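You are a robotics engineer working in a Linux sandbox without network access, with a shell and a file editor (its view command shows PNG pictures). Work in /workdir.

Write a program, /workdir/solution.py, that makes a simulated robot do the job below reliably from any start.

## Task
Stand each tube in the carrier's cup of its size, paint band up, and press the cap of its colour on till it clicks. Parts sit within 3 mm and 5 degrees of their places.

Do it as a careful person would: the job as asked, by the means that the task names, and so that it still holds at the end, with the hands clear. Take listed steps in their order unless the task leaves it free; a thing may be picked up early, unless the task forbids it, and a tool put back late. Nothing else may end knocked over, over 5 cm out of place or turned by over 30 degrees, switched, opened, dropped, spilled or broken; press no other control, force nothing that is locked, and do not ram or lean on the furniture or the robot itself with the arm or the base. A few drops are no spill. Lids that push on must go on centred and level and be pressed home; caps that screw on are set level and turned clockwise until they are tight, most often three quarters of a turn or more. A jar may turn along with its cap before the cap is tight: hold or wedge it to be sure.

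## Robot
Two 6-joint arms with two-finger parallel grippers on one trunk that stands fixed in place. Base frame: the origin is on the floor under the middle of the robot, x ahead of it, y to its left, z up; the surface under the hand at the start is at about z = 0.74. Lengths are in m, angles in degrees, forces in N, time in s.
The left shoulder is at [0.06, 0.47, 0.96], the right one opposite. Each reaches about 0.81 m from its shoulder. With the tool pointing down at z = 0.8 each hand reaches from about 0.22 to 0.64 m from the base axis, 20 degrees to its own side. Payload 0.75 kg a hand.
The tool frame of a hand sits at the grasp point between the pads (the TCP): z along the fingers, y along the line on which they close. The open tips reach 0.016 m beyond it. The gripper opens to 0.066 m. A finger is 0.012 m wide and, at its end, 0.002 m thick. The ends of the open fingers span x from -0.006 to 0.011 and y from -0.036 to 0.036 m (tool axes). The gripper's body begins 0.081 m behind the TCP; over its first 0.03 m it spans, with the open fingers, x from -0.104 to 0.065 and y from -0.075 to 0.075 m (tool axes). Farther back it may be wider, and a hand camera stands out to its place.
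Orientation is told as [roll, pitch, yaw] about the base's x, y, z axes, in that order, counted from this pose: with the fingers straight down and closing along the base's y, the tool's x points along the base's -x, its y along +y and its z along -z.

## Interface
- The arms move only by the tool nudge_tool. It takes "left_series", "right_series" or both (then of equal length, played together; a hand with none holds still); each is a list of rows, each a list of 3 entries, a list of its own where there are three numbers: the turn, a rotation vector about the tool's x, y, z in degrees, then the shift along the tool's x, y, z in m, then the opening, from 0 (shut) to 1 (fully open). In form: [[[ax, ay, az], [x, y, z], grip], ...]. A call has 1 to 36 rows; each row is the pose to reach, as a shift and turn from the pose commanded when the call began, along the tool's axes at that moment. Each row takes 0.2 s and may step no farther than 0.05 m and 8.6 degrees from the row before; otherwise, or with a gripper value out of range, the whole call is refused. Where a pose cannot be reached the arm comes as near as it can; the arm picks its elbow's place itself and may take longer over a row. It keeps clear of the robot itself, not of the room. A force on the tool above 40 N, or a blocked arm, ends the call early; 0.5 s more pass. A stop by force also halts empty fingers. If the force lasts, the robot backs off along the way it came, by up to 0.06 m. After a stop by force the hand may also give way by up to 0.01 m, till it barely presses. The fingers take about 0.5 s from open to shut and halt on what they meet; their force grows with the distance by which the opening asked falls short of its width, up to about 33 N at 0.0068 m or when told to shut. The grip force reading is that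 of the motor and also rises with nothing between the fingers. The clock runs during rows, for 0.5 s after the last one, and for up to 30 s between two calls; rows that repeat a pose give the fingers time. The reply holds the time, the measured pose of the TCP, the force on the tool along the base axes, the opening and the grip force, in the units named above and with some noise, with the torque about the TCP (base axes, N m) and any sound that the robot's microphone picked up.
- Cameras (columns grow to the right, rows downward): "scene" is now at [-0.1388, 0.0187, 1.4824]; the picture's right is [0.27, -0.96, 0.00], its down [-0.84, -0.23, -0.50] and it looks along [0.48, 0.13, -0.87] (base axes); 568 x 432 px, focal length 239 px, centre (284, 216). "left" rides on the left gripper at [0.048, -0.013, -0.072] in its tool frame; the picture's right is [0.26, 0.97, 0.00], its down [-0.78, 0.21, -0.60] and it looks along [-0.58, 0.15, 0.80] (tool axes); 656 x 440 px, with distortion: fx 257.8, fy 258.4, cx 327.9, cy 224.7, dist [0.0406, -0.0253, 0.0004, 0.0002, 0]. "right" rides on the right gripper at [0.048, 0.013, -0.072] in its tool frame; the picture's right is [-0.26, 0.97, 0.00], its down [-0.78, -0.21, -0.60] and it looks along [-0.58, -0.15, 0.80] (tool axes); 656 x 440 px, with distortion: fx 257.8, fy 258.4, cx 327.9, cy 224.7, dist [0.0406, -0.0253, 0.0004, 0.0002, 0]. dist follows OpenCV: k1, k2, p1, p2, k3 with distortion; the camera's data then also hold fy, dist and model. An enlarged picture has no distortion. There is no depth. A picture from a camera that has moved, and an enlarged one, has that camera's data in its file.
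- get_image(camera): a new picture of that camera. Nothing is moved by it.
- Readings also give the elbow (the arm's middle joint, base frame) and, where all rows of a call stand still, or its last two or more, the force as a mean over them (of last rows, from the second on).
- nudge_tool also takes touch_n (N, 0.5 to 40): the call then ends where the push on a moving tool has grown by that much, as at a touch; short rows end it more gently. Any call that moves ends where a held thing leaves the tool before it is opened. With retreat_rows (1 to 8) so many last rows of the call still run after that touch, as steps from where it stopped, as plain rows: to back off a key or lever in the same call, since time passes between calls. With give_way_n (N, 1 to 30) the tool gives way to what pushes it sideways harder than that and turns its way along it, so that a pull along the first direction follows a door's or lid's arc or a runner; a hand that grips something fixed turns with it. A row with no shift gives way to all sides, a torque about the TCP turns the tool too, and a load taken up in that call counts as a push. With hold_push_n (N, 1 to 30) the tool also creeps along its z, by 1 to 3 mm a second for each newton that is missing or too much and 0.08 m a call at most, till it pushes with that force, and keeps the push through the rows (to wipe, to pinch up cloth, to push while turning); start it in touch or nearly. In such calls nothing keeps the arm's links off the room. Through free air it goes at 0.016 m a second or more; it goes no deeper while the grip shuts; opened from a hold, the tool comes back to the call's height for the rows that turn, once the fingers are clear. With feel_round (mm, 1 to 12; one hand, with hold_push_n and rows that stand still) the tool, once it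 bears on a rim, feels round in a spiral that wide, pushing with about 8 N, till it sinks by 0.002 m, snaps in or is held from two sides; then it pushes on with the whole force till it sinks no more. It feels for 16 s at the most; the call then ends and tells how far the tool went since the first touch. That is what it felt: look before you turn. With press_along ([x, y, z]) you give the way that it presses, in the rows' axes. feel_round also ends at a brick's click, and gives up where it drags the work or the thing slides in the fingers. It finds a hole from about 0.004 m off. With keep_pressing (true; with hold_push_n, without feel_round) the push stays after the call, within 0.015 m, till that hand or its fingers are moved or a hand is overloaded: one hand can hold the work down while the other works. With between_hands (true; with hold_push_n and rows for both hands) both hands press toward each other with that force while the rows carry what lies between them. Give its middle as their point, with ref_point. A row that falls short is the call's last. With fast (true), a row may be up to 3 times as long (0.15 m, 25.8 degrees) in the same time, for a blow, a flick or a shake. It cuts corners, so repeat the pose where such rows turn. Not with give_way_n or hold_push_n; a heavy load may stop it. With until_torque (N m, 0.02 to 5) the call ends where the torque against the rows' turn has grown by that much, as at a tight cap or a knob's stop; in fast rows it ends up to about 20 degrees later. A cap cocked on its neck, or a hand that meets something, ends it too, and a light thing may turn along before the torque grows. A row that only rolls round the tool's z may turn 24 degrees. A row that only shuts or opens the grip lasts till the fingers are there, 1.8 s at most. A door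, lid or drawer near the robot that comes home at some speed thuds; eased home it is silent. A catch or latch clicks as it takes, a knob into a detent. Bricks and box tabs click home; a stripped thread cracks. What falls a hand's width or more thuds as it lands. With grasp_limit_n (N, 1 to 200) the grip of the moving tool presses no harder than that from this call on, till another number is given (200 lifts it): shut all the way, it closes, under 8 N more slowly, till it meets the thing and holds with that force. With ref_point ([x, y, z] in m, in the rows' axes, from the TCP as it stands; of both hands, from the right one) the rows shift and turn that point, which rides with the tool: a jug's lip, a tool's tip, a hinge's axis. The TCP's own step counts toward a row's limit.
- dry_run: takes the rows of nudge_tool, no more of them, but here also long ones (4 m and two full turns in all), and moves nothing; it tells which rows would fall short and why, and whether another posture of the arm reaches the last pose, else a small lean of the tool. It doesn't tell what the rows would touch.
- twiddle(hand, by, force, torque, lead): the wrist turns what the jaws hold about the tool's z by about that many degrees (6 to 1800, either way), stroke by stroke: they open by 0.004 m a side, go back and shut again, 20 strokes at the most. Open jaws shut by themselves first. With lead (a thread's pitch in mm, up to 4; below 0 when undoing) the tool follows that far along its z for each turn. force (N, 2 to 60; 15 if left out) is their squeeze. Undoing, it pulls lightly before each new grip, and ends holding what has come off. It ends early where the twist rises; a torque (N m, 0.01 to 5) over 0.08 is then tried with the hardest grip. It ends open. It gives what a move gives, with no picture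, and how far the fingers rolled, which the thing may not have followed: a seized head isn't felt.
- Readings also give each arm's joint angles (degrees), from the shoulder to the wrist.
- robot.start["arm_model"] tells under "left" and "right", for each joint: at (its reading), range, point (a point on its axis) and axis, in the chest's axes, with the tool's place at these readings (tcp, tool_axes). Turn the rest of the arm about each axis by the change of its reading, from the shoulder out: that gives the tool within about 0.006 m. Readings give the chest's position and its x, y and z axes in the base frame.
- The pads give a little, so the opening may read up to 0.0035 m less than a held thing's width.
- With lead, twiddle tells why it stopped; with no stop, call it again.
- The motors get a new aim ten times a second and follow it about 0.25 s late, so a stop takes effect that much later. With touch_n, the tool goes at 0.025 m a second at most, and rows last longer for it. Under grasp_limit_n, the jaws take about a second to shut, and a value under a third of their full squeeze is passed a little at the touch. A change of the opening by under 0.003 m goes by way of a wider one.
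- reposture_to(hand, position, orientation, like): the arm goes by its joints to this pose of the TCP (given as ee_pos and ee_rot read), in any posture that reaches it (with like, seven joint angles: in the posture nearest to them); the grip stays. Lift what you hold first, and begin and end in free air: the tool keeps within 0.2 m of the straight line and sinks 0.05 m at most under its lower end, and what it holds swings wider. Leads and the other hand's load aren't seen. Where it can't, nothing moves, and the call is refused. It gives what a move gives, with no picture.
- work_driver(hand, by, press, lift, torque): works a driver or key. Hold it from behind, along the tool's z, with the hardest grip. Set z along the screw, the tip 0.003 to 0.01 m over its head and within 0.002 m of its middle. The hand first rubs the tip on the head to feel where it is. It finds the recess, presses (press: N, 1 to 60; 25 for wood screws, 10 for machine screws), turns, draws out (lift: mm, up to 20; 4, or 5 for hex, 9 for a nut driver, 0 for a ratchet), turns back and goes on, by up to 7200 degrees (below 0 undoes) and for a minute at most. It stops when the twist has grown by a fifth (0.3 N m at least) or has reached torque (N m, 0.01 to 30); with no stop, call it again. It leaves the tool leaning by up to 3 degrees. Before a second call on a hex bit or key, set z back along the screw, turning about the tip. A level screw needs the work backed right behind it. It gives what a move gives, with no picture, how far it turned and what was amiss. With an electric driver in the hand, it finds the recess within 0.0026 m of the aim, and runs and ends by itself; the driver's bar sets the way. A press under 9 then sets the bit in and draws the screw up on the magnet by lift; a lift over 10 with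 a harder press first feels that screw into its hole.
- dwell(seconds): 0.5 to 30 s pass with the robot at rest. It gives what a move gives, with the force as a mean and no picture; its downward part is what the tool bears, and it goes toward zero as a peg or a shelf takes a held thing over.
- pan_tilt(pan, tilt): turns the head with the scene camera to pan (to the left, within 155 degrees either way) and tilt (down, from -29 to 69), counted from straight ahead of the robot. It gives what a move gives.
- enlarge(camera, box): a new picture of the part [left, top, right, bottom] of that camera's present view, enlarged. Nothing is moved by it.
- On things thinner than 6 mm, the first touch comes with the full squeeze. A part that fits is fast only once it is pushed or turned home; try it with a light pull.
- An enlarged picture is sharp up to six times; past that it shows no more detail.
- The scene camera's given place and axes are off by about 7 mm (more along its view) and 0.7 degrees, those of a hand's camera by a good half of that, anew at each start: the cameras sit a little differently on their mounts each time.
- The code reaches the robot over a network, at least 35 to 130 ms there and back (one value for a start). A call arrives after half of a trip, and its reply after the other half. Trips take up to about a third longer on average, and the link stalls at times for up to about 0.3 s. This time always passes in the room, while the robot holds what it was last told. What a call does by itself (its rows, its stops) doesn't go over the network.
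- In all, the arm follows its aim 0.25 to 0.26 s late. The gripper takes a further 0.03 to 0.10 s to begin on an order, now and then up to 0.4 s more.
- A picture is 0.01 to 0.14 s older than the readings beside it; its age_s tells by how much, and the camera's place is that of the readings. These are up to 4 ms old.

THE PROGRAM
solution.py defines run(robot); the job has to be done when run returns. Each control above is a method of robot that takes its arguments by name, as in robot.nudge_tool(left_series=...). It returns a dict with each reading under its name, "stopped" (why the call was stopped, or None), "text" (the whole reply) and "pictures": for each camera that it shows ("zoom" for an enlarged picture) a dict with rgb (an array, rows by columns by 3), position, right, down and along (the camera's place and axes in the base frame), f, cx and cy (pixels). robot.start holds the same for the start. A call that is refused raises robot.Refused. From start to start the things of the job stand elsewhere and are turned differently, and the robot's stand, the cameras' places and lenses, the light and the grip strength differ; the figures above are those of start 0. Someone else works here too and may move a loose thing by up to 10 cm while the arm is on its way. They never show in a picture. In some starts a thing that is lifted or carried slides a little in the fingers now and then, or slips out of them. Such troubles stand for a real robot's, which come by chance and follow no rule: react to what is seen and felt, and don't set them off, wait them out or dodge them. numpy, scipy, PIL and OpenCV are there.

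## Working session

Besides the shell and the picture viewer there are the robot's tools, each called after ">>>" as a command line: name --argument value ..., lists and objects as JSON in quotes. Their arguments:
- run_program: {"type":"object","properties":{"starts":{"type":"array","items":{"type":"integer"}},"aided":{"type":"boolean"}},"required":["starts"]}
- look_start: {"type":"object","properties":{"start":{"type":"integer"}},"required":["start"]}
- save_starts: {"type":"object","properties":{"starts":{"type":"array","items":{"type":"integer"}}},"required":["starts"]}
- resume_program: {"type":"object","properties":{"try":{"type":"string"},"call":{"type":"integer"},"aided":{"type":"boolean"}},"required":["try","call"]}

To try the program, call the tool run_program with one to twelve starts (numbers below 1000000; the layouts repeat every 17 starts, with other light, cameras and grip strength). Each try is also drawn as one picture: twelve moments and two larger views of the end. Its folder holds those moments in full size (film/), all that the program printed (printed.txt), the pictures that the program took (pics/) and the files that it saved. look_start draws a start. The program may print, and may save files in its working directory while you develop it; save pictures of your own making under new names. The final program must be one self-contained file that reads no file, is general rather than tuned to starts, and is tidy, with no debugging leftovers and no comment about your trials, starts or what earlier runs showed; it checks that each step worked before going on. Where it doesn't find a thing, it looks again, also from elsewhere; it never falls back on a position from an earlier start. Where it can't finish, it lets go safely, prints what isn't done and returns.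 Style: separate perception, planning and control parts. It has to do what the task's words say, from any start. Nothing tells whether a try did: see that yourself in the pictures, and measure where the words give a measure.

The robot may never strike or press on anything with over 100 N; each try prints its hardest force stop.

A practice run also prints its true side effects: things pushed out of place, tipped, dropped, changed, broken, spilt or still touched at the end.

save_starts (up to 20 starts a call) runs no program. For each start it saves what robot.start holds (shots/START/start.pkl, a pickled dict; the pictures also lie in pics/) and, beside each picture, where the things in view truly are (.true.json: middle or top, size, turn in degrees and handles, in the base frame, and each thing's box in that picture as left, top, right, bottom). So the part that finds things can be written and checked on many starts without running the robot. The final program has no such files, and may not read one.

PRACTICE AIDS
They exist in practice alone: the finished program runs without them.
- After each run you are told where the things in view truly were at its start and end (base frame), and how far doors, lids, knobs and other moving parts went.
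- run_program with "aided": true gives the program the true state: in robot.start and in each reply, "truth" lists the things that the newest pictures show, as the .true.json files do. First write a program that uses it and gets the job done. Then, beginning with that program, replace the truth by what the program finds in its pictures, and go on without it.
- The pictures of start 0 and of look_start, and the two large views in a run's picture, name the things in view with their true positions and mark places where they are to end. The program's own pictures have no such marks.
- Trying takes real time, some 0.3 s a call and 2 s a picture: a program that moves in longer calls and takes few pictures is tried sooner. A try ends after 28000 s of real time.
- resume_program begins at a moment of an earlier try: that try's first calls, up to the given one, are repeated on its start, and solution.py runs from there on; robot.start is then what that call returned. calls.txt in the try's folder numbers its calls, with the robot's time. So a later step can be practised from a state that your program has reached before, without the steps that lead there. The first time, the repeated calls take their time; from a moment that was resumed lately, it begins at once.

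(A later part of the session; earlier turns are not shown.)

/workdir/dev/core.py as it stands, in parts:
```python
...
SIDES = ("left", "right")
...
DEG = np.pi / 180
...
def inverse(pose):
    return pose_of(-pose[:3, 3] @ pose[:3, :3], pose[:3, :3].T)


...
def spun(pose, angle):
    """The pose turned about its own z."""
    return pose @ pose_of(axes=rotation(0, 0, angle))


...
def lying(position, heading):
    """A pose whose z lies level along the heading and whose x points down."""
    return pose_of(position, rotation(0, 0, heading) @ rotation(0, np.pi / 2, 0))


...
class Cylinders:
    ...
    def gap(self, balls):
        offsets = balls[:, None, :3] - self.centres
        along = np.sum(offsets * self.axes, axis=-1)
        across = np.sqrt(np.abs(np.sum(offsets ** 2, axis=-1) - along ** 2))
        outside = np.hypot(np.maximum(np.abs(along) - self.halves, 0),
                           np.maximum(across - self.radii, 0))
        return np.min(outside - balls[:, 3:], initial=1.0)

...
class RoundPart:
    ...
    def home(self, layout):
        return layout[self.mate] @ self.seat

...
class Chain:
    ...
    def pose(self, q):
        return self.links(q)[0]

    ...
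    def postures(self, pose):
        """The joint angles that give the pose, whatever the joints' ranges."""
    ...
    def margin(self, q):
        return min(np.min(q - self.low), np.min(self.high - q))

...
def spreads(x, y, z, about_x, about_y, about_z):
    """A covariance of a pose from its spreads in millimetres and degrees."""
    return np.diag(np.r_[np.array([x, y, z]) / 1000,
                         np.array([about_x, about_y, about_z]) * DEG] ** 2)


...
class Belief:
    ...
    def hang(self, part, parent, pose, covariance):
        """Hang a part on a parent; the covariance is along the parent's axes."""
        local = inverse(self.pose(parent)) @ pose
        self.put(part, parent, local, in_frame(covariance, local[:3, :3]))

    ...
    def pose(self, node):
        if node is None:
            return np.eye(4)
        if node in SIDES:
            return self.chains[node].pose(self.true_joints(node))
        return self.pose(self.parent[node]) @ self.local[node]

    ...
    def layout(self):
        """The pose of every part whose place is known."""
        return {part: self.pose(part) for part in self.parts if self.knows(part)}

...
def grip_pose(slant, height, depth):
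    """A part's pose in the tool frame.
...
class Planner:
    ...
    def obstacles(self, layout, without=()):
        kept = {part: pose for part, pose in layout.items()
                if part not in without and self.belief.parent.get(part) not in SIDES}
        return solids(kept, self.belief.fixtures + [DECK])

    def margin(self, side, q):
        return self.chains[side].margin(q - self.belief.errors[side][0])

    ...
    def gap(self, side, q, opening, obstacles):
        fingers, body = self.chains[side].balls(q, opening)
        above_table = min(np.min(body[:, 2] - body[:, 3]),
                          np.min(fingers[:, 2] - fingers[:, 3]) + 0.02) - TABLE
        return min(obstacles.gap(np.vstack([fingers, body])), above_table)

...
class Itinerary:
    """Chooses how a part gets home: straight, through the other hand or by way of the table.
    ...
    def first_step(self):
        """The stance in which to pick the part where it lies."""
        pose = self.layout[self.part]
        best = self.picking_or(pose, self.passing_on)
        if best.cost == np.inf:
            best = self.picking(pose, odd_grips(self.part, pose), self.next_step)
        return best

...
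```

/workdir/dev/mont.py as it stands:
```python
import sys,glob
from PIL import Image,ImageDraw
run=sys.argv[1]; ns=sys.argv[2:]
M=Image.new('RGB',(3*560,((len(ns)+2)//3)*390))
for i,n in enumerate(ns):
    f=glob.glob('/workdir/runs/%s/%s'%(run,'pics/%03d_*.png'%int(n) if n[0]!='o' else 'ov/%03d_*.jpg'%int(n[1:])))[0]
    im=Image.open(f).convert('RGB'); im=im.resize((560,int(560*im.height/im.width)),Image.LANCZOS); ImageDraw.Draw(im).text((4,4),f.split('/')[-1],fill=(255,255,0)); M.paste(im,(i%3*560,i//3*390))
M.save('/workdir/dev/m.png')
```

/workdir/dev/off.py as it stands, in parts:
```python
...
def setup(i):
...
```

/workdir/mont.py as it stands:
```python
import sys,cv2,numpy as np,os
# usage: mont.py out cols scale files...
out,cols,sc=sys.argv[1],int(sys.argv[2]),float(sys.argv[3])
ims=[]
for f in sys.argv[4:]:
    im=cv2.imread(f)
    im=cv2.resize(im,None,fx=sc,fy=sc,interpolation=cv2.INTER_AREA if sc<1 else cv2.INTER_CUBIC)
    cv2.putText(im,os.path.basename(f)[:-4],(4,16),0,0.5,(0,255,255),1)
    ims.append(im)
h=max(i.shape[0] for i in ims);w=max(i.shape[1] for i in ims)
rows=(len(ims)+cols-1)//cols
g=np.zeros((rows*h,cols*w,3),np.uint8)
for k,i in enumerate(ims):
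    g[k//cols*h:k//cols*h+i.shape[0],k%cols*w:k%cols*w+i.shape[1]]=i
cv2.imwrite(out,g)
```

```bash
cd /workdir/dev; cat src/c_vision.py; cat ends.py
```

```text
# --------------------------------------------------------------------------
# Perception: fitting outlines to a picture
# --------------------------------------------------------------------------

def log_colour(rgb):
    return np.log(np.maximum(rgb, 0) + 20)


def tint_rise(change, tints):
    """How strongly a change of log colour looks like entering each tint."""
    steel = ~np.any(tints, axis=-1)
    return np.where(steel, length(change), np.sum(change * tints, axis=-1))


class View:
    """A picture with its lens; points are given in the camera's frame."""

    def __init__(self, camera, picture):
        self.node = ("camera", camera)
        self.rgb = np.asarray(picture["rgb"])
        self.size = np.array(self.rgb.shape[1::-1])
        self.focal = np.array([picture["f"], picture.get("fy", picture["f"])])
        self.centre = np.array([picture["cx"], picture["cy"]]) - 0.5
        self.lens = picture.get("dist", np.zeros(5))

    def project(self, points):
        x, y = (points[..., i] / np.maximum(points[..., 2], 1e-3) for i in (0, 1))
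        k1, k2, p1, p2, k3 = self.lens
        r2 = np.minimum(x * x + y * y, 2.6)
        gain = 1 + r2 * (k1 + r2 * (k2 + r2 * k3))
        bent = np.stack([x * gain + 2 * p1 * x * y + p2 * (r2 + 2 * x * x),
                         y * gain + p1 * (r2 + 2 * y * y) + 2 * p2 * x * y], axis=-1)
        return bent * self.focal + self.centre

    def shows(self, points, border=3):
        pixels = self.project(points)
        inside = np.all((pixels > border) & (pixels < self.size - 1 - border), axis=-1)
        return inside & (points[..., 2] > 0.01)

    @functools.lru_cache(2)
    def smooth(self):
        return cv2.GaussianBlur(np.float32(self.rgb), (0, 0), 0.6)

    @functools.lru_cache(4)
    def slope_map(self, blur):
        """The step of log colour along the rows and the columns."""
        soft = cv2.GaussianBlur(log_colour(np.float32(self.rgb)), (0, 0), blur)
        steps = 2.5 * blur * np.stack(np.gradient(soft, axis=(1, 0)), axis=2)
        steps[[0, -1]] = steps[:, [0, -1]] = 0
        return steps

    def sample(self, pixels):
        return cv2.remap(self.smooth(), pixels.astype(np.float32), None, cv2.INTER_CUBIC,
                         borderMode=cv2.BORDER_REPLICATE)

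    def slopes(self, pixels, blur):
        index = np.clip(np.rint(pixels).astype(int), 0, self.size - 1)
        return self.slope_map(blur)[index[..., 1], index[..., 0]]


class Trace:
    """The part of an outline that a view shows, in pixels."""

    def __init__(self, view, part, pose, hidden):
        whole = part.outline(inverse(pose)[:3, 3])
        outline = whole[view.shows(carry(pose, whole[:, :3]))]
        outline = outline[~hidden(pose, outline)]
        points, tangents, outwards, self.tints = np.split(outline, 4, axis=1)
        self.pixels = view.project(carry(pose, points))
        self.count, self.seen = len(points), len(points) / len(whole)
        gradient = np.stack([(view.project(carry(pose, points + step)) - self.pixels) / 1e-5
                             for step in 1e-5 * np.eye(3)], axis=-1)
        along = unit(np.einsum("nij,nj->ni", gradient, tangents))
        normals = along[:, ::-1] * (1, -1)
        ways = np.einsum("ni,nij,nj->n", normals, gradient, outwards)
        self.normals = normals * np.sign(ways)[:, None]
        self.motion = np.concatenate([gradient, np.cross(points[:, None], gradient)], axis=-1)
        self.scale = view.focal[0] / length(carry(pose, points))


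class OutlineFit:
    """Finds a part near where it is expected in a view."""

    LEAST_POINTS = 15
    DOUBTLESS_SHARE = 0.8
    SAMPLES = 1200

    def __init__(self, view, part, hidden):
        self.view, self.part, self.hidden = view, part, hidden

    def trace(self, pose):
        return Trace(self.view, self.part, pose, self.hidden)

    def fit(self, pose, covariance):
        """The best match as a sighting, or None if too little is in view."""
        values, vectors = np.linalg.eigh(covariance)
        root = vectors * np.sqrt(np.maximum(values, 0))
        trace = self.trace(pose)
        if trace.count < self.LEAST_POINTS:
            return None
        best = self.refine(pose, root, self.search(trace, root))
        if best is None or best.share < self.DOUBTLESS_SHARE:
            sightings = filter(None, [best, self.refine(pose, root, np.zeros(6))])
            best = max(sightings, key=lambda sighting: sighting.share, default=None)
        return best

    def refine(self, pose, root, steps):
        """Draw the outline onto the edges, from so many spreads off the pose."""
        for reach in (4.0, 2.5, 1.5):
            fitted = pose @ from_twist(root @ steps)
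            trace = self.trace(fitted)
            if trace.count < self.LEAST_POINTS:
                return None
            reach *= max(1.0, np.median(trace.scale) / 4000)
            rows, offsets, near = self.match(trace, root, steps, reach)
            steps = steps + np.linalg.solve(root.T @ rows.T @ rows @ root + np.eye(6),
                                            root.T @ rows.T @ offsets - steps)
        basis, weights = np.linalg.qr(rows)
        return Sighting(fitted, weights, basis.T @ offsets,
                        seen=trace.seen, share=np.mean(near), surprise=length(steps))

    def search(self, trace, root):
        """Try many poses from the covariance, on ever sharper edge maps."""
        some = np.unique(np.linspace(0, trace.count - 1, 90).astype(int))
        modes = trace.motion[some] @ root
        _, sizes, axes = np.linalg.svd(modes.reshape(-1, 6), full_matrices=False)
        sizes = sizes / np.sqrt(len(some)) + 1e-9
        random = np.random.default_rng(0)
        best, stride = np.zeros((1, 6)), 1.4 * sizes[0]
        while stride > 1.2:
            jumps = random.normal(size=(self.SAMPLES, 6)) * np.minimum(1.4, stride / sizes)
            samples = np.vstack([best, np.resize(best, jumps.shape) + jumps @ axes])
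            pixels = trace.pixels[some] + np.einsum("nij,kj->kni", modes, samples)
            blur = 2 ** int(np.clip(np.log2(stride / 3), 0, 3))
            slopes = self.view.slopes(pixels, blur)
            change = -np.einsum("knic,ni->knc", slopes, trace.normals[some])
            scores = np.mean(np.tanh(tint_rise(change, trace.tints[some]) / 0.4), axis=1)
            scores -= 0.004 * np.sum(samples ** 2, axis=1)
            best, stride = samples[np.argsort(-scores)[:20]], stride / 2.2
        return best[0]

    def find_edges(self, trace, reach):
        """For each point, how far out along its normal the likeliest edge lies.

        Against a background of the part's own tint, any change counts.
        """
        places = np.arange(-np.ceil(reach) - 2.5, np.ceil(reach) + 2.6, 0.5)
        across = trace.pixels[:, None] + places[:, None] * trace.normals[:, None]
        along = (trace.normals[:, ::-1] * (1, -1))[:, None]
        profile = np.mean([self.view.sample(across + k * along) for k in (-1, 0, 1)], axis=0)
        steep = length(profile[:, 5:-3] - profile[:, 3:-5])
        logs, tints = log_colour(profile), trace.tints[:, None]
        inside, outside = logs[:, 1:-9], logs[:, 9:-1]
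        alike = (np.sum(outside * tints, axis=-1) > 0.6) & (np.sum(inside * tints, axis=-1) > 0.2)
        rise = tint_rise(inside - outside, tints * ~alike[..., None])
        before, here, after = steep[:, :-2], steep[:, 1:-1], steep[:, 2:]
        bend = np.minimum(before - 2 * here + after, -1e-6)
        places = places[5:-5] + 0.25 * (before - after) / bend
        worth = np.tanh(rise / 0.4) * np.exp(-0.5 * (places / reach) ** 2)
        worth *= (here >= before) & (here > after) & (rise > 0.12) & (here > 3)
        index = np.arange(trace.count), np.argmax(worth, axis=1)
        return np.where(worth[index] > 0, places[index], 0), worth[index] > 0

    def match(self, trace, root, steps, reach):
        """Weighted equations for the twist that takes the trace onto the edges.

        Stray edges count less, and an even swelling of the outline, which blur
        can cause, is partly put down to the picture.
        """
        offsets, found = self.find_edges(trace, reach)
        rows = np.einsum("ni,nij->nj", trace.normals, trace.motion)
        noise = np.hypot(0.45, 0.00015 * trace.scale)
        design = np.c_[rows @ root, np.full(trace.count, 0.3)]
        misses = offsets
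        for _ in range(4):
            weights = found / noise / (1 + (misses / np.maximum(noise, reach / 3)) ** 2)
            weighted = design * weights[:, None]
            change = np.linalg.solve(weighted.T @ weighted + np.eye(7),
                                     weighted.T @ (offsets * weights) - np.r_[steps, 0])
            misses = offsets - design @ change
        weights = weights * 0.6
        swell = 0.3 * weights
        damping = (1 - 1 / np.sqrt(1 + swell @ swell)) / max(swell @ swell, 1e-9)
        equations = np.c_[rows, offsets] * weights[:, None]
        equations -= damping * np.outer(swell, swell @ equations)
        return equations[:, :6], equations[:, 6], found & (np.abs(misses) < 1.7 * noise)


"""montage of the last close-up of the carrier in each try"""
import sys,glob,json,numpy as np
from PIL import Image,ImageDraw
runs=sorted(glob.glob('/workdir/runs/%s*'%sys.argv[1])); M=Image.new('RGB',(4*426,((len(runs)+3)//4)*324))
for i,r in enumerate(runs):
    fs=sorted(glob.glob(r+'/pics/*.png'),key=lambda f:int(f.split('/')[-1].split('_')[0]))
    k=max(j for j,f in enumerate(fs) if f.endswith('scene.png'))
    im=Image.open(fs[k+1]).convert('RGB').resize((426,324),Image.LANCZOS); ImageDraw.Draw(im).text((4,4),r.split('/')[-1],fill=(255,255,0))
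    M.paste(im,(i%4*426,i//4*324))
M.save('/workdir/dev/ends.png')
```

>>> run_program --starts '[176,177,178,179,180,181,182,183,184,185,186,187]'

```text
start 176: the program ran to its end; ended at 638 s after 738 calls; force stops 0; side effects: none; picture: runs/045_start176/film.png
truly, at the start (base frame, m): tube carrier middle [0.414, 0.067, 0.763], turned -35.0 degrees; yellow banded tube middle [0.39, 0.342, 0.766], turned -90.0 degrees; red banded tube middle [0.39, 0.214, 0.77], turned -90.0 degrees; blue banded tube middle [0.39, 0.406, 0.773], turned -90.0 degrees; green banded tube middle [0.39, 0.278, 0.777], turned -90.0 degrees; end cap middle [0.271, -0.179, 0.75], turned 100.0 degrees; end cap middle [0.346, -0.147, 0.75], turned -27.0 degrees; end cap middle [0.428, -0.382, 0.75], turned 158.0 degrees; end cap middle [0.329, -0.306, 0.75], turned -39.0 degrees
truly, at the end (base frame, m): tube carrier middle [0.414, 0.067, 0.763], turned -35.0 degrees; yellow banded tube middle [0.332, 0.133, 0.813], turned 25.0 degrees; red banded tube middle [0.385, 0.096, 0.813], turned -165.0 degrees; blue banded tube middle [0.442, 0.055, 0.813], turned -166.0 degrees; green banded tube middle [0.503, 0.011, 0.813], turned 165.0 degrees; end cap middle [0.332, 0.133, 0.871], turned -46.0 degrees; end cap middle [0.385, 0.096, 0.871], turned -164.0 degrees; end cap middle [0.442, 0.055, 0.871], turned 44.0 degrees; end cap middle [0.503, 0.011, 0.871], turned -6.0 degrees
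All tubes stand and all caps clicked.

start 177: the program ran to its end; ended at 672 s after 718 calls; force stops 0; side effects: none; picture: runs/045_start177/film.png
truly, at the start (base frame, m): tube carrier middle [0.496, -0.014, 0.763], turned 178.0 degrees; yellow banded tube middle [0.39, 0.292, 0.766], turned -90.0 degrees; red banded tube middle [0.39, 0.164, 0.77], turned -90.0 degrees; blue banded tube middle [0.39, 0.356, 0.773], turned -90.0 degrees; green banded tube middle [0.39, 0.228, 0.777], turned -90.0 degrees; end cap middle [0.509, -0.113, 0.75], turned -153.0 degrees; end cap middle [0.463, -0.196, 0.75], turned 102.0 degrees; end cap middle [0.458, -0.294, 0.75], turned 28.0 degrees; end cap middle [0.571, -0.219, 0.75], turned -45.0 degrees
truly, at the end (base frame, m): tube carrier middle [0.496, -0.014, 0.763], turned 178.0 degrees; yellow banded tube middle [0.6, -0.023, 0.813], turned 44.0 degrees; red banded tube middle [0.535, -0.021, 0.813], turned -158.0 degrees; blue banded tube middle [0.465, -0.019, 0.813], turned -140.0 degrees; green banded tube middle [0.39, -0.017, 0.813], turned -142.0 degrees; end cap middle [0.6, -0.023, 0.871], turned -114.0 degrees; end cap middle [0.535, -0.021, 0.871], turned -156.0 degrees; end cap middle [0.465, -0.019, 0.871], turned -142.0 degrees; end cap middle [0.39, -0.017, 0.871], turned 17.0 degrees
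All tubes stand and all caps clicked.

start 178: the program ran to its end; ended at 703 s after 806 calls; force stops 0; side effects: none; picture: runs/045_start178/film.png
truly, at the start (base frame, m): tube carrier middle [0.566, 0.005, 0.763], turned 157.0 degrees; yellow banded tube middle [0.39, 0.342, 0.766], turned -90.0 degrees; red banded tube middle [0.39, 0.214, 0.77], turned -90.0 degrees; blue banded tube middle [0.39, 0.406, 0.773], turned -90.0 degrees; green banded tube middle [0.39, 0.278, 0.777], turned -90.0 degrees; end cap middle [0.494, -0.139, 0.75], turned -143.0 degrees; end cap middle [0.271, -0.12, 0.75], turned -142.0 degrees; end cap middle [0.371, -0.087, 0.75], turned 62.0 degrees; end cap middle [0.313, 0.025, 0.75], turned 60.0 degrees
truly, at the end (base frame, m): tube carrier middle [0.567, 0.005, 0.763], turned 157.0 degrees; yellow banded tube middle [0.661, -0.042, 0.813], turned -33.0 degrees; red banded tube middle [0.601, -0.017, 0.813], turned -153.0 degrees; blue banded tube middle [0.706, 0.04, 0.755], turned -135.0 degrees; green banded tube middle [0.468, 0.041, 0.813], turned -136.0 degrees; end cap middle [0.661, -0.042, 0.871], turned 141.0 degrees; end cap middle [0.601, -0.017, 0.871], turned 74.0 degrees; end cap middle [0.371, -0.087, 0.75], turned 62.0 degrees; end cap middle [0.468, 0.041, 0.871], turned -10.0 degrees
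Setback: the left arm was stopped: stopped (left hand): the held thing left the tool; the commanded pose is now the measured one
Setback: there is no way to take the blue tube to its place
Setback: there is no way to take the blue tube to its place
Setback: there is no way to take the blue tube to its place
Setback: there is no way to take the blue tube to its place
Setback: there is no way to take the blue tube to its place
Setback: there is no way to take the blue tube to its place
Setback: there is no way to take the blue tube to its place
Setback: there is no way to take the blue tube to its place
Setback: there is no way to take the blue tube to its place
Setback: there is no way to take the blue tube to its place
Setback: there is no way to take the blue tube to its place
Not done: blue tube, blue cap

start 179: the program ran to its end; ended at 711 s after 746 calls; force stops 0; side effects: none; picture: runs/045_start179/film.png
truly, at the start (base frame, m): tube carrier middle [0.51, -0.03, 0.763], turned -111.0 degrees; yellow banded tube middle [0.39, 0.342, 0.766], turned -90.0 degrees; red banded tube middle [0.39, 0.214, 0.77], turned -90.0 degrees; blue banded tube middle [0.39, 0.406, 0.773], turned -90.0 degrees; green banded tube middle [0.39, 0.278, 0.777], turned -90.0 degrees; end cap middle [0.646, -0.18, 0.75], turned 48.0 degrees; end cap middle [0.314, -0.206, 0.75], turned -135.0 degrees; end cap middle [0.45, -0.289, 0.75], turned -3.0 degrees; end cap middle [0.309, -0.029, 0.75], turned -15.0 degrees
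truly, at the end (base frame, m): tube carrier middle [0.51, -0.03, 0.763], turned -111.0 degrees; yellow banded tube middle [0.552, 0.066, 0.813], turned 50.0 degrees; red banded tube middle [0.529, 0.005, 0.813], turned -103.0 degrees; blue banded tube middle [0.505, -0.06, 0.813], turned -111.0 degrees; green banded tube middle [0.478, -0.13, 0.813], turned -121.0 degrees; end cap middle [0.552, 0.066, 0.871], turned 38.0 degrees; end cap middle [0.529, 0.005, 0.871], turned 14.0 degrees; end cap middle [0.505, -0.06, 0.871], turned 166.0 degrees; end cap middle [0.478, -0.13, 0.871], turned 54.0 degrees
All tubes stand and all caps clicked.

start 180: the program ran to its end; ended at 718 s after 793 calls; force stops 0; side effects: none; picture: runs/045_start180/film.png
truly, at the start (base frame, m): tube carrier middle [0.593, 0.089, 0.763], turned -123.0 degrees; yellow banded tube middle [0.39, 0.392, 0.766], turned -90.0 degrees; red banded tube middle [0.39, 0.264, 0.77], turned -90.0 degrees; blue banded tube middle [0.39, 0.456, 0.773], turned -90.0 degrees; green banded tube middle [0.39, 0.328, 0.777], turned -90.0 degrees; end cap middle [0.537, -0.099, 0.75], turned 8.0 degrees; end cap middle [0.594, -0.122, 0.75], turned 144.0 degrees; end cap middle [0.302, -0.261, 0.75], turned -74.0 degrees; end cap middle [0.424, -0.139, 0.75], turned -101.0 degrees
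truly, at the end (base frame, m): tube carrier middle [0.593, 0.089, 0.763], turned -123.0 degrees; yellow banded tube middle [0.656, 0.174, 0.813], turned 65.0 degrees; red banded tube middle [0.62, 0.12, 0.813], turned -124.0 degrees; blue banded tube middle [0.582, 0.06, 0.813], turned -132.0 degrees; green banded tube middle [0.542, -0.003, 0.813], turned -112.0 degrees; end cap middle [0.656, 0.174, 0.871], turned -6.0 degrees; end cap middle [0.62, 0.12, 0.871], turned 113.0 degrees; end cap middle [0.582, 0.06, 0.871], turned 74.0 degrees; end cap middle [0.542, -0.003, 0.871], turned 167.0 degrees
All tubes stand and all caps clicked.

start 181: the program ran to its end; ended at 750 s after 839 calls; force stops 0; side effects: none; picture: runs/045_start181/film.png
truly, at the start (base frame, m): tube carrier middle [0.643, -0.16, 0.763], turned -179.0 degrees; yellow banded tube middle [0.44, 0.392, 0.766], turned -90.0 degrees; red banded tube middle [0.44, 0.264, 0.77], turned -90.0 degrees; blue banded tube middle [0.44, 0.456, 0.773], turned -90.0 degrees; green banded tube middle [0.44, 0.328, 0.777], turned -90.0 degrees; end cap middle [0.484, -0.032, 0.75], turned -176.0 degrees; end cap middle [0.479, -0.32, 0.75], turned -9.0 degrees; end cap middle [0.321, -0.076, 0.75], turned -63.0 degrees; end cap middle [0.301, -0.254, 0.75], turned 77.0 degrees
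truly, at the end (base frame, m): tube carrier middle [0.643, -0.16, 0.763], turned -179.0 degrees; yellow banded tube middle [0.748, -0.165, 0.813], turned -48.0 degrees; red banded tube middle [0.683, -0.165, 0.813], turned 153.0 degrees; blue banded tube middle [0.613, -0.166, 0.813], turned 142.0 degrees; green banded tube middle [0.538, -0.167, 0.813], turned 140.0 degrees; end cap middle [0.748, -0.165, 0.871], turned -170.0 degrees; end cap middle [0.683, -0.165, 0.871], turned 2.0 degrees; end cap middle [0.613, -0.166, 0.871], turned 27.0 degrees; end cap middle [0.538, -0.167, 0.871], turned -82.0 degrees
All tubes stand and all caps clicked.

start 182: the program ran to its end; ended at 603 s after 691 calls; force stops 0; side effects: none; picture: runs/045_start182/film.png
truly, at the start (base frame, m): tube carrier middle [0.432, 0.05, 0.763], turned 92.0 degrees; yellow banded tube middle [0.34, 0.392, 0.766], turned -90.0 degrees; red banded tube middle [0.34, 0.264, 0.77], turned -90.0 degrees; blue banded tube middle [0.34, 0.456, 0.773], turned -90.0 degrees; green banded tube middle [0.34, 0.328, 0.777], turned -90.0 degrees; end cap middle [0.281, 0.072, 0.75], turned -172.0 degrees; end cap middle [0.283, -0.292, 0.75], turned -112.0 degrees; end cap middle [0.275, -0.197, 0.75], turned 80.0 degrees; end cap middle [0.347, -0.355, 0.75], turned 116.0 degrees
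truly, at the end (base frame, m): tube carrier middle [0.433, 0.05, 0.763], turned 92.0 degrees; yellow banded tube middle [0.431, -0.055, 0.813], turned 92.0 degrees; red banded tube middle [0.428, 0.01, 0.813], turned -137.0 degrees; blue banded tube middle [0.425, 0.08, 0.813], turned -137.0 degrees; green banded tube middle [0.422, 0.154, 0.813], turned -131.0 degrees; end cap middle [0.431, -0.055, 0.871], turned 130.0 degrees; end cap middle [0.428, 0.01, 0.871], turned 128.0 degrees; end cap middle [0.425, 0.08, 0.871], turned -37.0 degrees; end cap middle [0.422, 0.154, 0.871], turned 166.0 degrees
All tubes stand and all caps clicked.

start 183: the program ran to its end; ended at 614 s after 687 calls; force stops 0; side effects: none; picture: runs/045_start183/film.png
truly, at the start (base frame, m): tube carrier middle [0.515, 0.009, 0.763], turned -9.0 degrees; yellow banded tube middle [0.49, 0.392, 0.766], turned -90.0 degrees; red banded tube middle [0.49, 0.264, 0.77], turned -90.0 degrees; blue banded tube middle [0.49, 0.456, 0.773], turned -90.0 degrees; green banded tube middle [0.49, 0.328, 0.777], turned -90.0 degrees; end cap middle [0.619, -0.122, 0.75], turned 39.0 degrees; end cap middle [0.518, -0.171, 0.75], turned -17.0 degrees; end cap middle [0.391, -0.127, 0.75], turned 174.0 degrees; end cap middle [0.558, -0.261, 0.75], turned -15.0 degrees
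truly, at the end (base frame, m): tube carrier middle [0.515, 0.009, 0.763], turned -9.0 degrees; yellow banded tube middle [0.412, 0.031, 0.813], turned 32.0 degrees; red banded tube middle [0.477, 0.021, 0.813], turned -136.0 degrees; blue banded tube middle [0.546, 0.01, 0.813], turned -141.0 degrees; green banded tube middle [0.62, -0.002, 0.813], turned -149.0 degrees; end cap middle [0.412, 0.031, 0.871], turned 61.0 degrees; end cap middle [0.477, 0.021, 0.871], turned 35.0 degrees; end cap middle [0.546, 0.01, 0.871], turned -87.0 degrees; end cap middle [0.62, -0.002, 0.871], turned -74.0 degrees
All tubes stand and all caps clicked.

start 184: the program ran to its end; ended at 676 s after 751 calls; force stops 0; side effects: none; picture: runs/045_start184/film.png
truly, at the start (base frame, m): tube carrier middle [0.492, -0.067, 0.763], turned 136.0 degrees; yellow banded tube middle [0.39, 0.242, 0.766], turned -90.0 degrees; red banded tube middle [0.39, 0.114, 0.77], turned -90.0 degrees; blue banded tube middle [0.39, 0.306, 0.773], turned -90.0 degrees; green banded tube middle [0.39, 0.178, 0.777], turned -90.0 degrees; end cap middle [0.309, -0.191, 0.75], turned 12.0 degrees; end cap middle [0.305, -0.1, 0.75], turned 112.0 degrees; end cap middle [0.416, -0.297, 0.75], turned 176.0 degrees; end cap middle [0.494, -0.255, 0.75], turned -7.0 degrees
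truly, at the end (base frame, m): tube carrier middle [0.492, -0.067, 0.763], turned 136.0 degrees; yellow banded tube middle [0.563, -0.144, 0.813], turned -36.0 degrees; red banded tube middle [0.516, -0.099, 0.813], turned -169.0 degrees; blue banded tube middle [0.466, -0.05, 0.813], turned -106.0 degrees; green banded tube middle [0.412, 0.001, 0.813], turned -134.0 degrees; end cap middle [0.563, -0.144, 0.871], turned 149.0 degrees; end cap middle [0.516, -0.099, 0.871], turned -65.0 degrees; end cap middle [0.466, -0.05, 0.871], turned -38.0 degrees; end cap middle [0.412, 0.001, 0.871], turned -128.0 degrees
All tubes stand and all caps clicked.

start 185: the program ran to its end; ended at 734 s after 824 calls; force stops 0; side effects: none; picture: runs/045_start185/film.png
truly, at the start (base frame, m): tube carrier middle [0.571, 0.064, 0.763], turned -124.0 degrees; yellow banded tube middle [0.49, 0.392, 0.766], turned -90.0 degrees; red banded tube middle [0.49, 0.264, 0.77], turned -90.0 degrees; blue banded tube middle [0.49, 0.456, 0.773], turned -90.0 degrees; green banded tube middle [0.49, 0.328, 0.777], turned -90.0 degrees; end cap middle [0.57, -0.153, 0.75], turned -156.0 degrees; end cap middle [0.493, -0.247, 0.75], turned -53.0 degrees; end cap middle [0.39, -0.043, 0.75], turned 8.0 degrees; end cap middle [0.49, -0.416, 0.75], turned -137.0 degrees
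truly, at the end (base frame, m): tube carrier middle [0.571, 0.064, 0.763], turned -124.0 degrees; yellow banded tube middle [0.635, 0.147, 0.813], turned 63.0 degrees; red banded tube middle [0.598, 0.094, 0.813], turned -126.0 degrees; blue banded tube middle [0.559, 0.036, 0.813], turned -137.0 degrees; green banded tube middle [0.517, -0.026, 0.813], turned -116.0 degrees; end cap middle [0.635, 0.147, 0.871], turned 161.0 degrees; end cap middle [0.598, 0.094, 0.871], turned -177.0 degrees; end cap middle [0.559, 0.036, 0.871], turned -28.0 degrees; end cap middle [0.517, -0.026, 0.871], turned 58.0 degrees
Setback: the red cap isn't seen where it was
All tubes stand and all caps clicked.

start 186: the program ran to its end; ended at 743 s after 793 calls; force stops 0; side effects: none; picture: runs/045_start186/film.png
truly, at the start (base frame, m): tube carrier middle [0.601, -0.112, 0.763], turned 142.0 degrees; yellow banded tube middle [0.44, 0.242, 0.766], turned -90.0 degrees; red banded tube middle [0.44, 0.114, 0.77], turned -90.0 degrees; blue banded tube middle [0.44, 0.306, 0.773], turned -90.0 degrees; green banded tube middle [0.44, 0.178, 0.777], turned -90.0 degrees; end cap middle [0.415, -0.404, 0.75], turned -38.0 degrees; end cap middle [0.457, -0.327, 0.75], turned -70.0 degrees; end cap middle [0.414, -0.178, 0.75], turned -160.0 degrees; end cap middle [0.373, 0.006, 0.75], turned 9.0 degrees
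truly, at the end (base frame, m): tube carrier middle [0.602, -0.111, 0.763], turned 142.0 degrees; yellow banded tube middle [0.681, -0.18, 0.813], turned -32.0 degrees; red banded tube middle [0.629, -0.141, 0.813], turned 121.0 degrees; blue banded tube middle [0.574, -0.097, 0.813], turned 154.0 degrees; green banded tube middle [0.515, -0.052, 0.813], turned -158.0 degrees; end cap middle [0.681, -0.18, 0.871], turned -17.0 degrees; end cap middle [0.629, -0.141, 0.871], turned 74.0 degrees; end cap middle [0.574, -0.097, 0.871], turned 67.0 degrees; end cap middle [0.515, -0.052, 0.871], turned 12.0 degrees
All tubes stand and all caps clicked.

start 187: the program ran to its end; ended at 605 s after 696 calls; force stops 0; side effects: none; picture: runs/045_start187/film.png
truly, at the start (base frame, m): tube carrier middle [0.391, 0.06, 0.763], turned -93.0 degrees; yellow banded tube middle [0.34, 0.392, 0.766], turned -90.0 degrees; red banded tube middle [0.34, 0.264, 0.77], turned -90.0 degrees; blue banded tube middle [0.34, 0.456, 0.773], turned -90.0 degrees; green banded tube middle [0.34, 0.328, 0.777], turned -90.0 degrees; end cap middle [0.335, -0.129, 0.75], turned 92.0 degrees; end cap middle [0.383, -0.328, 0.75], turned 136.0 degrees; end cap middle [0.283, -0.054, 0.75], turned -11.0 degrees; end cap middle [0.533, -0.067, 0.75], turned 142.0 degrees
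truly, at the end (base frame, m): tube carrier middle [0.391, 0.061, 0.763], turned -93.0 degrees; yellow banded tube middle [0.403, 0.165, 0.813], turned 47.0 degrees; red banded tube middle [0.399, 0.1, 0.813], turned -135.0 degrees; blue banded tube middle [0.395, 0.03, 0.813], turned -143.0 degrees; green banded tube middle [0.392, -0.045, 0.813], turned -141.0 degrees; end cap middle [0.403, 0.165, 0.871], turned -11.0 degrees; end cap middle [0.399, 0.1, 0.871], turned 32.0 degrees; end cap middle [0.395, 0.03, 0.871], turned -34.0 degrees; end cap middle [0.392, -0.045, 0.871], turned 160.0 degrees
All tubes stand and all caps clicked.
```

```bash
cd /workdir/runs; for d in 0[2-4]*; do n=$(grep -c "held thing left" $d/printed.txt 2>/dev/null); k=${d##*start}; if [ "$n" != "0" ] && [ -n "$n" ]; then echo "$d layout $((k%17)) slips $n: $(grep -h 'note.*held thing left' $d/out.txt 2>/dev/null | awk '{print $1,$6,$7}' | tr '\n' ';')"; fi; done; echo; for d in 0[2-4]*; do k=${d##*start}; [ $((k%17)) = 8 ] && echo $d $(grep -c "held thing left" $d/printed.txt); done; ls 045_start178 045_start178/film
```

```text
024_start37 layout 3 slips 1: 1332 the right;
025_start37 layout 3 slips 1: 708 red cap;
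026_start40 layout 6 slips 1: 291 blue tube;
027_start47 layout 13 slips 1: 125 green tube;
027_start53 layout 2 slips 1: 433 blue tube;
028_start45 layout 11 slips 1: 723 green tube;
031_start86 layout 1 slips 1: 
031_start89 layout 4 slips 2: 
032_start89 layout 4 slips 1: 168 green tube;
036_start113 layout 11 slips 1: 284 blue tube;
039_start123 layout 4 slips 2: 163 green tube;612 red tube;
041_start127 layout 8 slips 2: 477 blue tube;638 blue tube;
041_start157 layout 4 slips 1: 324 blue tube;
042_start127 layout 8 slips 1: 44 blue tube;
043_start170 layout 0 slips 1: 233 blue tube;
044_start175 layout 5 slips 1: 148 green tube;
045_start178 layout 8 slips 1: 

027_start42 0
028_start59 0
030_start76 0
038_start93 0
041_start127 2
042_start127 1
045_start178 1
045_start178:
calls.txt
film
film.png
pics
printed.txt
solution.py

045_start178/film:
00_0s.png
01_34s.png
02_79s.png
03_115s.png
04_159s.png
05_245s.png
06_335s.png
07_485s.png
08_568s.png
09_615s.png
10_674s.png
11_703s.png
```

View /workdir/runs/045_start178/film.png

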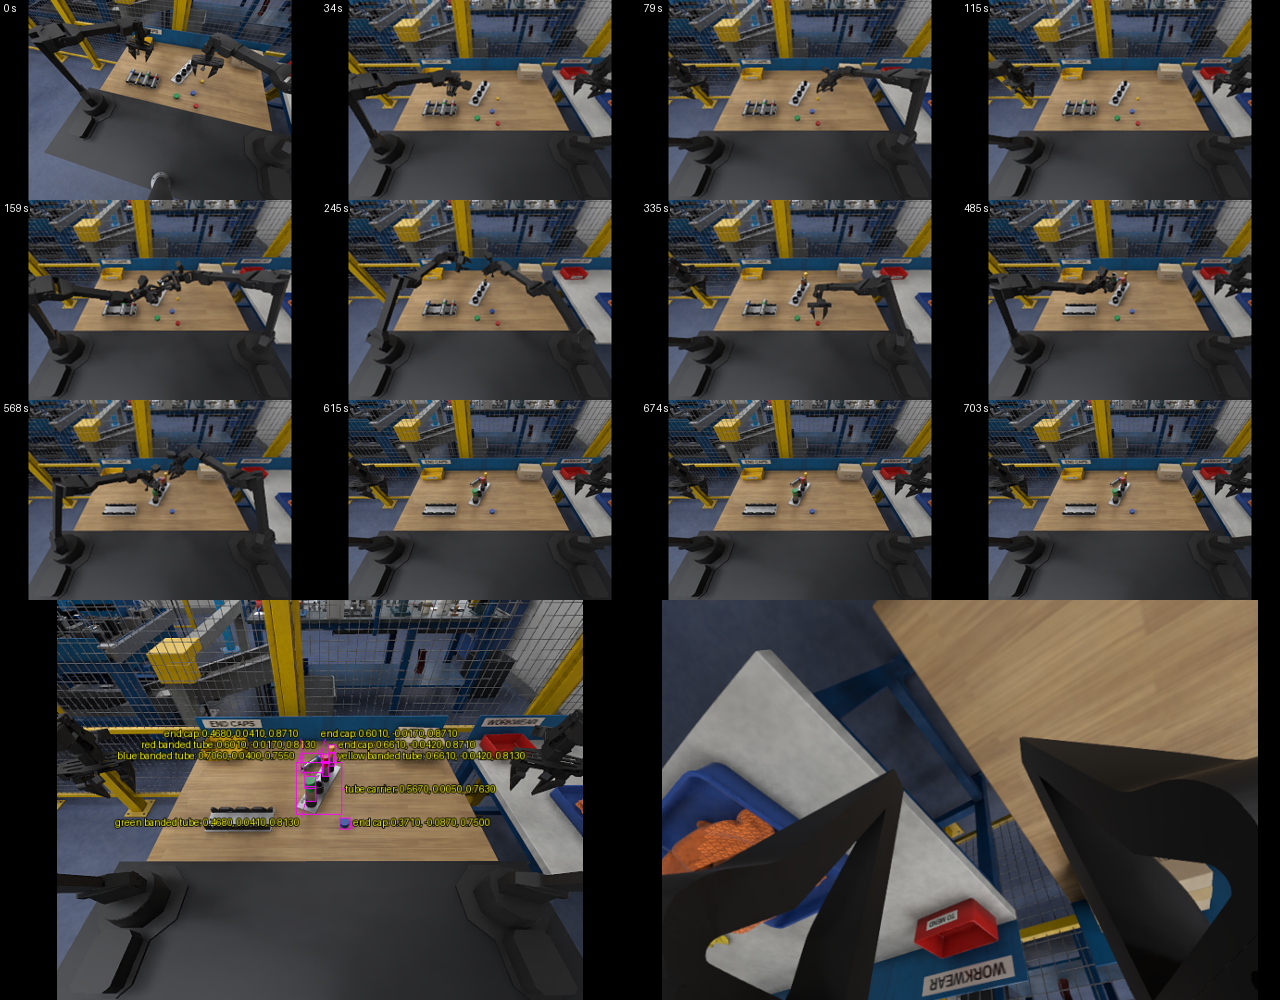

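```bash
cd /workdir/dev; export OMP_NUM_THREADS=1 OPENBLAS_NUM_THREADS=1; cat off.py; grep -n "stopped\|left the tool" ../runs/045_start178/calls.txt | head; ls ../runs/045_start178/pics | sort -n | awk 'NR%1==0' | tr '\n' ' ' | cut -c1-4000
```

```text
"""offline helpers: a belief from the truth of a saved start"""
import pickle,json,time
from core import *
np.set_printoptions(precision=2, suppress=True, linewidth=200)
def setup(i):
    start=pickle.load(open(f'/workdir/shots/{i}/start.pkl','rb'))
    things=json.load(open(f'/workdir/shots/{i}/pics/000_scene.true.json'))['things']
    carrier=Carrier(); tubes={c:Tube(c,carrier) for c in TUBE_RADII}; caps={c:Cap(tubes[c]) for c in TUBE_RADII}
    parts=[carrier,*tubes.values(),*caps.values()]
    b=Belief({s:Chain(s,start) for s in SIDES},parts)
    for s in SIDES: b.joints[s]=np.delete(start[s+'_joint angles'],2)*DEG
    for s in SIDES: b.take_mount(s,picture_pose(start['pictures'][s]))
    for t in things:
        c=np.array(t['centre'],float)
        if t['name']=='tube carrier':
            R=rotation(0,0,t['yaw']*DEG); b.hang(carrier,None,pose_of(np.r_[c[:2],TABLE]+R@(0,0.006,0),R),spreads(1,1,1,1,1,1))
        elif t['name']=='end cap':
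            col={26:'yellow',31:'red',36:'blue',41:'green'}[int(round(t['size'][0]*1000))]
            b.hang(caps[col],None,pose_of(c),spreads(1,1,1,1,1,1))
        elif 'banded' in t['name']:
            col=t['name'].split()[0]
            b.hang(tubes[col],None,lying(c,np.pi if col=='yellow' else 0),spreads(1,1,1,1,1,1))
    pl=Planner(b,carrier); pl.tubes=tubes; pl.caps=caps
    for tube in tubes.values():
        pose=b.pose(tube); across=unit(np.cross(pose[:3,2],UP))
        for along in (-0.04,0.04):
            centre=carry(pose,along*UP); b.fixtures.append(np.r_[centre[:2],TABLE+0.018,across,0.04,0.009])
    for s in SIDES: b.joints[s]=pl.parked(s)
    return b,pl
000_left.json 000_left.png 000_right.json 000_right.png 000_scene.json 000_scene.png 011_scene.json 011_scene.png 012_zoom.json 012_zoom.png 013_zoom.json 013_zoom.png 014_zoom.json 014_zoom.png 015_zoom.json 015_zoom.png 016_zoom.json 016_zoom.png 017_zoom.json 017_zoom.png 018_zoom.json 018_zoom.png 019_zoom.json 019_zoom.png 020_zoom.json 020_zoom.png 021_zoom.json 021_zoom.png 022_zoom.json 022_zoom.png 024_zoom.json 024_zoom.png 025_zoom.json 025_zoom.png 026_zoom.json 026_zoom.png 027_zoom.json 027_zoom.png 028_zoom.json 028_zoom.png 029_zoom.json 029_zoom.png 030_zoom.json 030_zoom.png 032_zoom.json 032_zoom.png 033_zoom.json 033_zoom.png 034_zoom.json 034_zoom.png 040_left.json 040_left.png 045_left.json 045_left.png 055_left.json 055_left.png 070_left.json 070_left.png 079_left.json 079_left.png 087_right.json 087_right.png 092_right.json 092_right.png 101_right.json 101_right.png 113_right.json 113_right.png 123_right.json 123_right.png 140_left.json 140_left.png 143_left.json 143_left.png 146_left.json 146_left.png 153_left.json 153_left.png 165_left.json 165_left.png 176_right.json 176_right.png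 179_right.json 179_right.png 182_right.json 182_right.png 191_right.json 191_right.png 207_right.json 207_right.png 208_zoom.json 208_zoom.png 209_zoom.json 209_zoom.png 213_right.json 213_right.png 214_zoom.json 214_zoom.png 215_zoom.json 215_zoom.png 220_right.json 220_right.png 221_zoom.json 221_zoom.png 222_zoom.json 222_zoom.png 225_right.json 225_right.png 226_zoom.json 226_zoom.png 227_zoom.json 227_zoom.png 232_right.json 232_right.png 233_zoom.json 233_zoom.png 234_zoom.json 234_zoom.png 240_right.json 240_right.png 241_zoom.json 241_zoom.png 254_right.json 254_right.png 257_right.json 257_right.png 260_right.json 260_right.png 267_right.json 267_right.png 283_right.json 283_right.png 284_zoom.json 284_zoom.png 285_zoom.json 285_zoom.png 289_right.json 289_right.png 290_zoom.json 290_zoom.png 291_zoom.json 291_zoom.png 295_right.json 295_right.png 296_zoom.json 296_zoom.png 298_zoom.json 298_zoom.png 302_right.json 302_right.png 303_zoom.json 303_zoom.png 304_zoom.json 304_zoom.png 307_right.json 307_right.png 308_zoom.json 308_zoom.png 309_zoom.json 309_zoom.png 312_right.json 312_right.png 313_zoom.json 313_zoom.png 314_zoom.json 314_zoom.png 317_right.json 317_right.png 318_zoom.json 318_zoom.png 319_zoom.json 319_zoom.png 327_right.json 327_right.png 328_zoom.json 328_zoom.png 343_left.json 343_left.png 346_left.json 346_left.png 349_left.json 349_left.png 356_left.json 356_left.png 367_left.json 367_left.png 368_zoom.json 368_zoom.png 369_zoom.json 369_zoom.png 376_left.json 376_left.png 377_zoom.json 377_zoom.png 378_zoom.json 378_zoom.png 385_left.json 385_left.png 386_zoom.json 386_zoom.png 387_zoom.json 387_zoom.png 390_left.json 390_left.png 391_zoom.json 391_zoom.png 392_zoom.json 392_zoom.png 398_left.json 398_left.png 399_zoom.json 399_zoom.png 400_zoom.json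 400_zoom.png 405_left.json 405_left.png 406_zoom.json 406_zoom.png 419_right.json 419_right.png 422_right.json 422_right.png 425_right.json 425_right.png 431_right.json 431_right.png 447_right.json 447_right.png 448_zoom.json 448_zoom.png 449_zoom.json 449_zoom.png 453_right.json 453_right.png 454_zoom.json 454_zoom.png 455_zoom.json 455_zoom.png 462_right.json 462_right.png 463_zoom.json 463_zoom.png 464_zoom.json 464_zoom.png 468_right.json 468_right.png 469_zoom.json 469_zoom.png 470_zoom.json 470_zoom.png 473_right.json 473_right.png 474_zoom.json 474_zoom.png 475_zoom.json 475_zoom.png 482_right.json 482_right.png 483_zoom.json 483_zoom.png 497_left.json 497_left.png 500_left.json 500_left.png 503_left.json 503_left.png 509_left.json 509_left.png 527_scene.json 527_scene.png 528_zoom.json 528_zoom.png 529_zoom.json 529_zoom.png 530_zoom.json 530_zoom.png 531_zoom.json 531_zoom.png 532_zoom.json 532_zoom.png 533_zoom.json 533_zoom.png 539_left.json 539_left.png 546_scene.json 546_scene.png 547_zoom.json 547_zoom.png 548_zoom.json 548_zoom.png 5
```

```bash
cd /workdir/dev; export OMP_NUM_THREADS=1 OPENBLAS_NUM_THREADS=1; python3 mont.py 045_start178 509 527 528 529 531 532 533 539 546; sed -n 507,528p ../runs/045_start178/calls.txt | tr '\n' ';'; cat > t51.py <<'EOF'
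from off import *
b,pl=setup(8); C=spreads(1,1,1,1,1,1)
for c in ('yellow','red'):
    b.hang(pl.tubes[c],pl.carrier,pl.tubes[c].home(b.layout()),C); b.hang(pl.caps[c],pl.tubes[c],pl.caps[c].home(b.layout()),C)
tube=pl.tubes['blue']; ch=b.chains['left']; print(ch.upper,ch.fore,ch.hand,ch.shoulder,ch.crank/DEG,ch.low/DEG,ch.high/DEG)
for heading in (-135,45,-45,135):
    b.hang(tube,None,lying((0.706,0.04,0.755),heading*DEG),C); pose=b.pose(tube); obst=pl.obstacles(b.layout(),(tube,))
    print(heading,Itinerary(pl,tube).first_step().cost)
    for side in SIDES:
      res=[]
      for slant in range(20,161,10):
        for h in (-0.055,-0.04,-0.02,0,0.02,0.04,0.055):
          for roll in range(-70,71,5):
            grip=grip_pose(slant*DEG,h,0.005); down=np.arctan2(-pose[2,1],-pose[2,0])-np.arctan2(grip[2,1],grip[2,0])
            tool=spun(pose,down+roll*DEG)@inverse(grip)
            for q in b.chains[side].postures(tool):
                if b.chains[side].margin(q)>0: res.append((abs(roll),slant,h,round(q[2]/DEG),round(pl.gap(side,q,0.04,obst)*1000)))
      print('  ',side,sorted(res)[:8])
EOF
python3 t51.py
```

```text
507 448.2 s reposture_to;508 449.4 s reposture_to;509 450.6 s reposture_to;510 451.8 s reposture_to;511 453.1 s dwell;512 453.2 s get_image;513 454.7 s reposture_to;514 455.9 s reposture_to;515 457.1 s reposture_to;516 458.3 s reposture_to;517 459.4 s pan_tilt;518 460.7 s dwell;519 460.8 s get_image;520 460.8 s enlarge;521 460.9 s enlarge;522 461.1 s enlarge;523 461.2 s enlarge;524 464.9 s nudge_tool;525 466.0 s reposture_to;526 467.1 s reposture_to;527 468.1 s reposture_to;528 469.5 s dwell;0.30586835403486906 0.29999909999865 0.19974215879478222 [0.06 0.47 0.96] 11.23144179397302 [-175. -104.    2. -175. -105. -175.] [175.  70. 178. 175. 126. 175.]
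-135 inf
   left []
   right []
45 inf
   left []
   right []
-45 inf
   left [(0, 140, -0.055, 48, 18), (0, 140, -0.055, 48, 18), (0, 150, -0.055, 56, 0), (0, 150, -0.055, 56, 0), (0, 160, -0.055, 60, -18), (0, 160, -0.055, 60, -18), (5, 140, -0.055, 46, 19), (5, 140, -0.055, 46, 19)]
   right []
135 inf
   left [(0, 20, 0.055, 60, -58), (0, 20, 0.055, 60, -58), (0, 30, 0.055, 57, -34), (0, 30, 0.055, 57, -34), (0, 40, 0.055, 49, -9), (0, 40, 0.055, 49, -9), (5, 20, 0.055, 59, -58), (5, 20, 0.055, 59, -58)]
   right []
```

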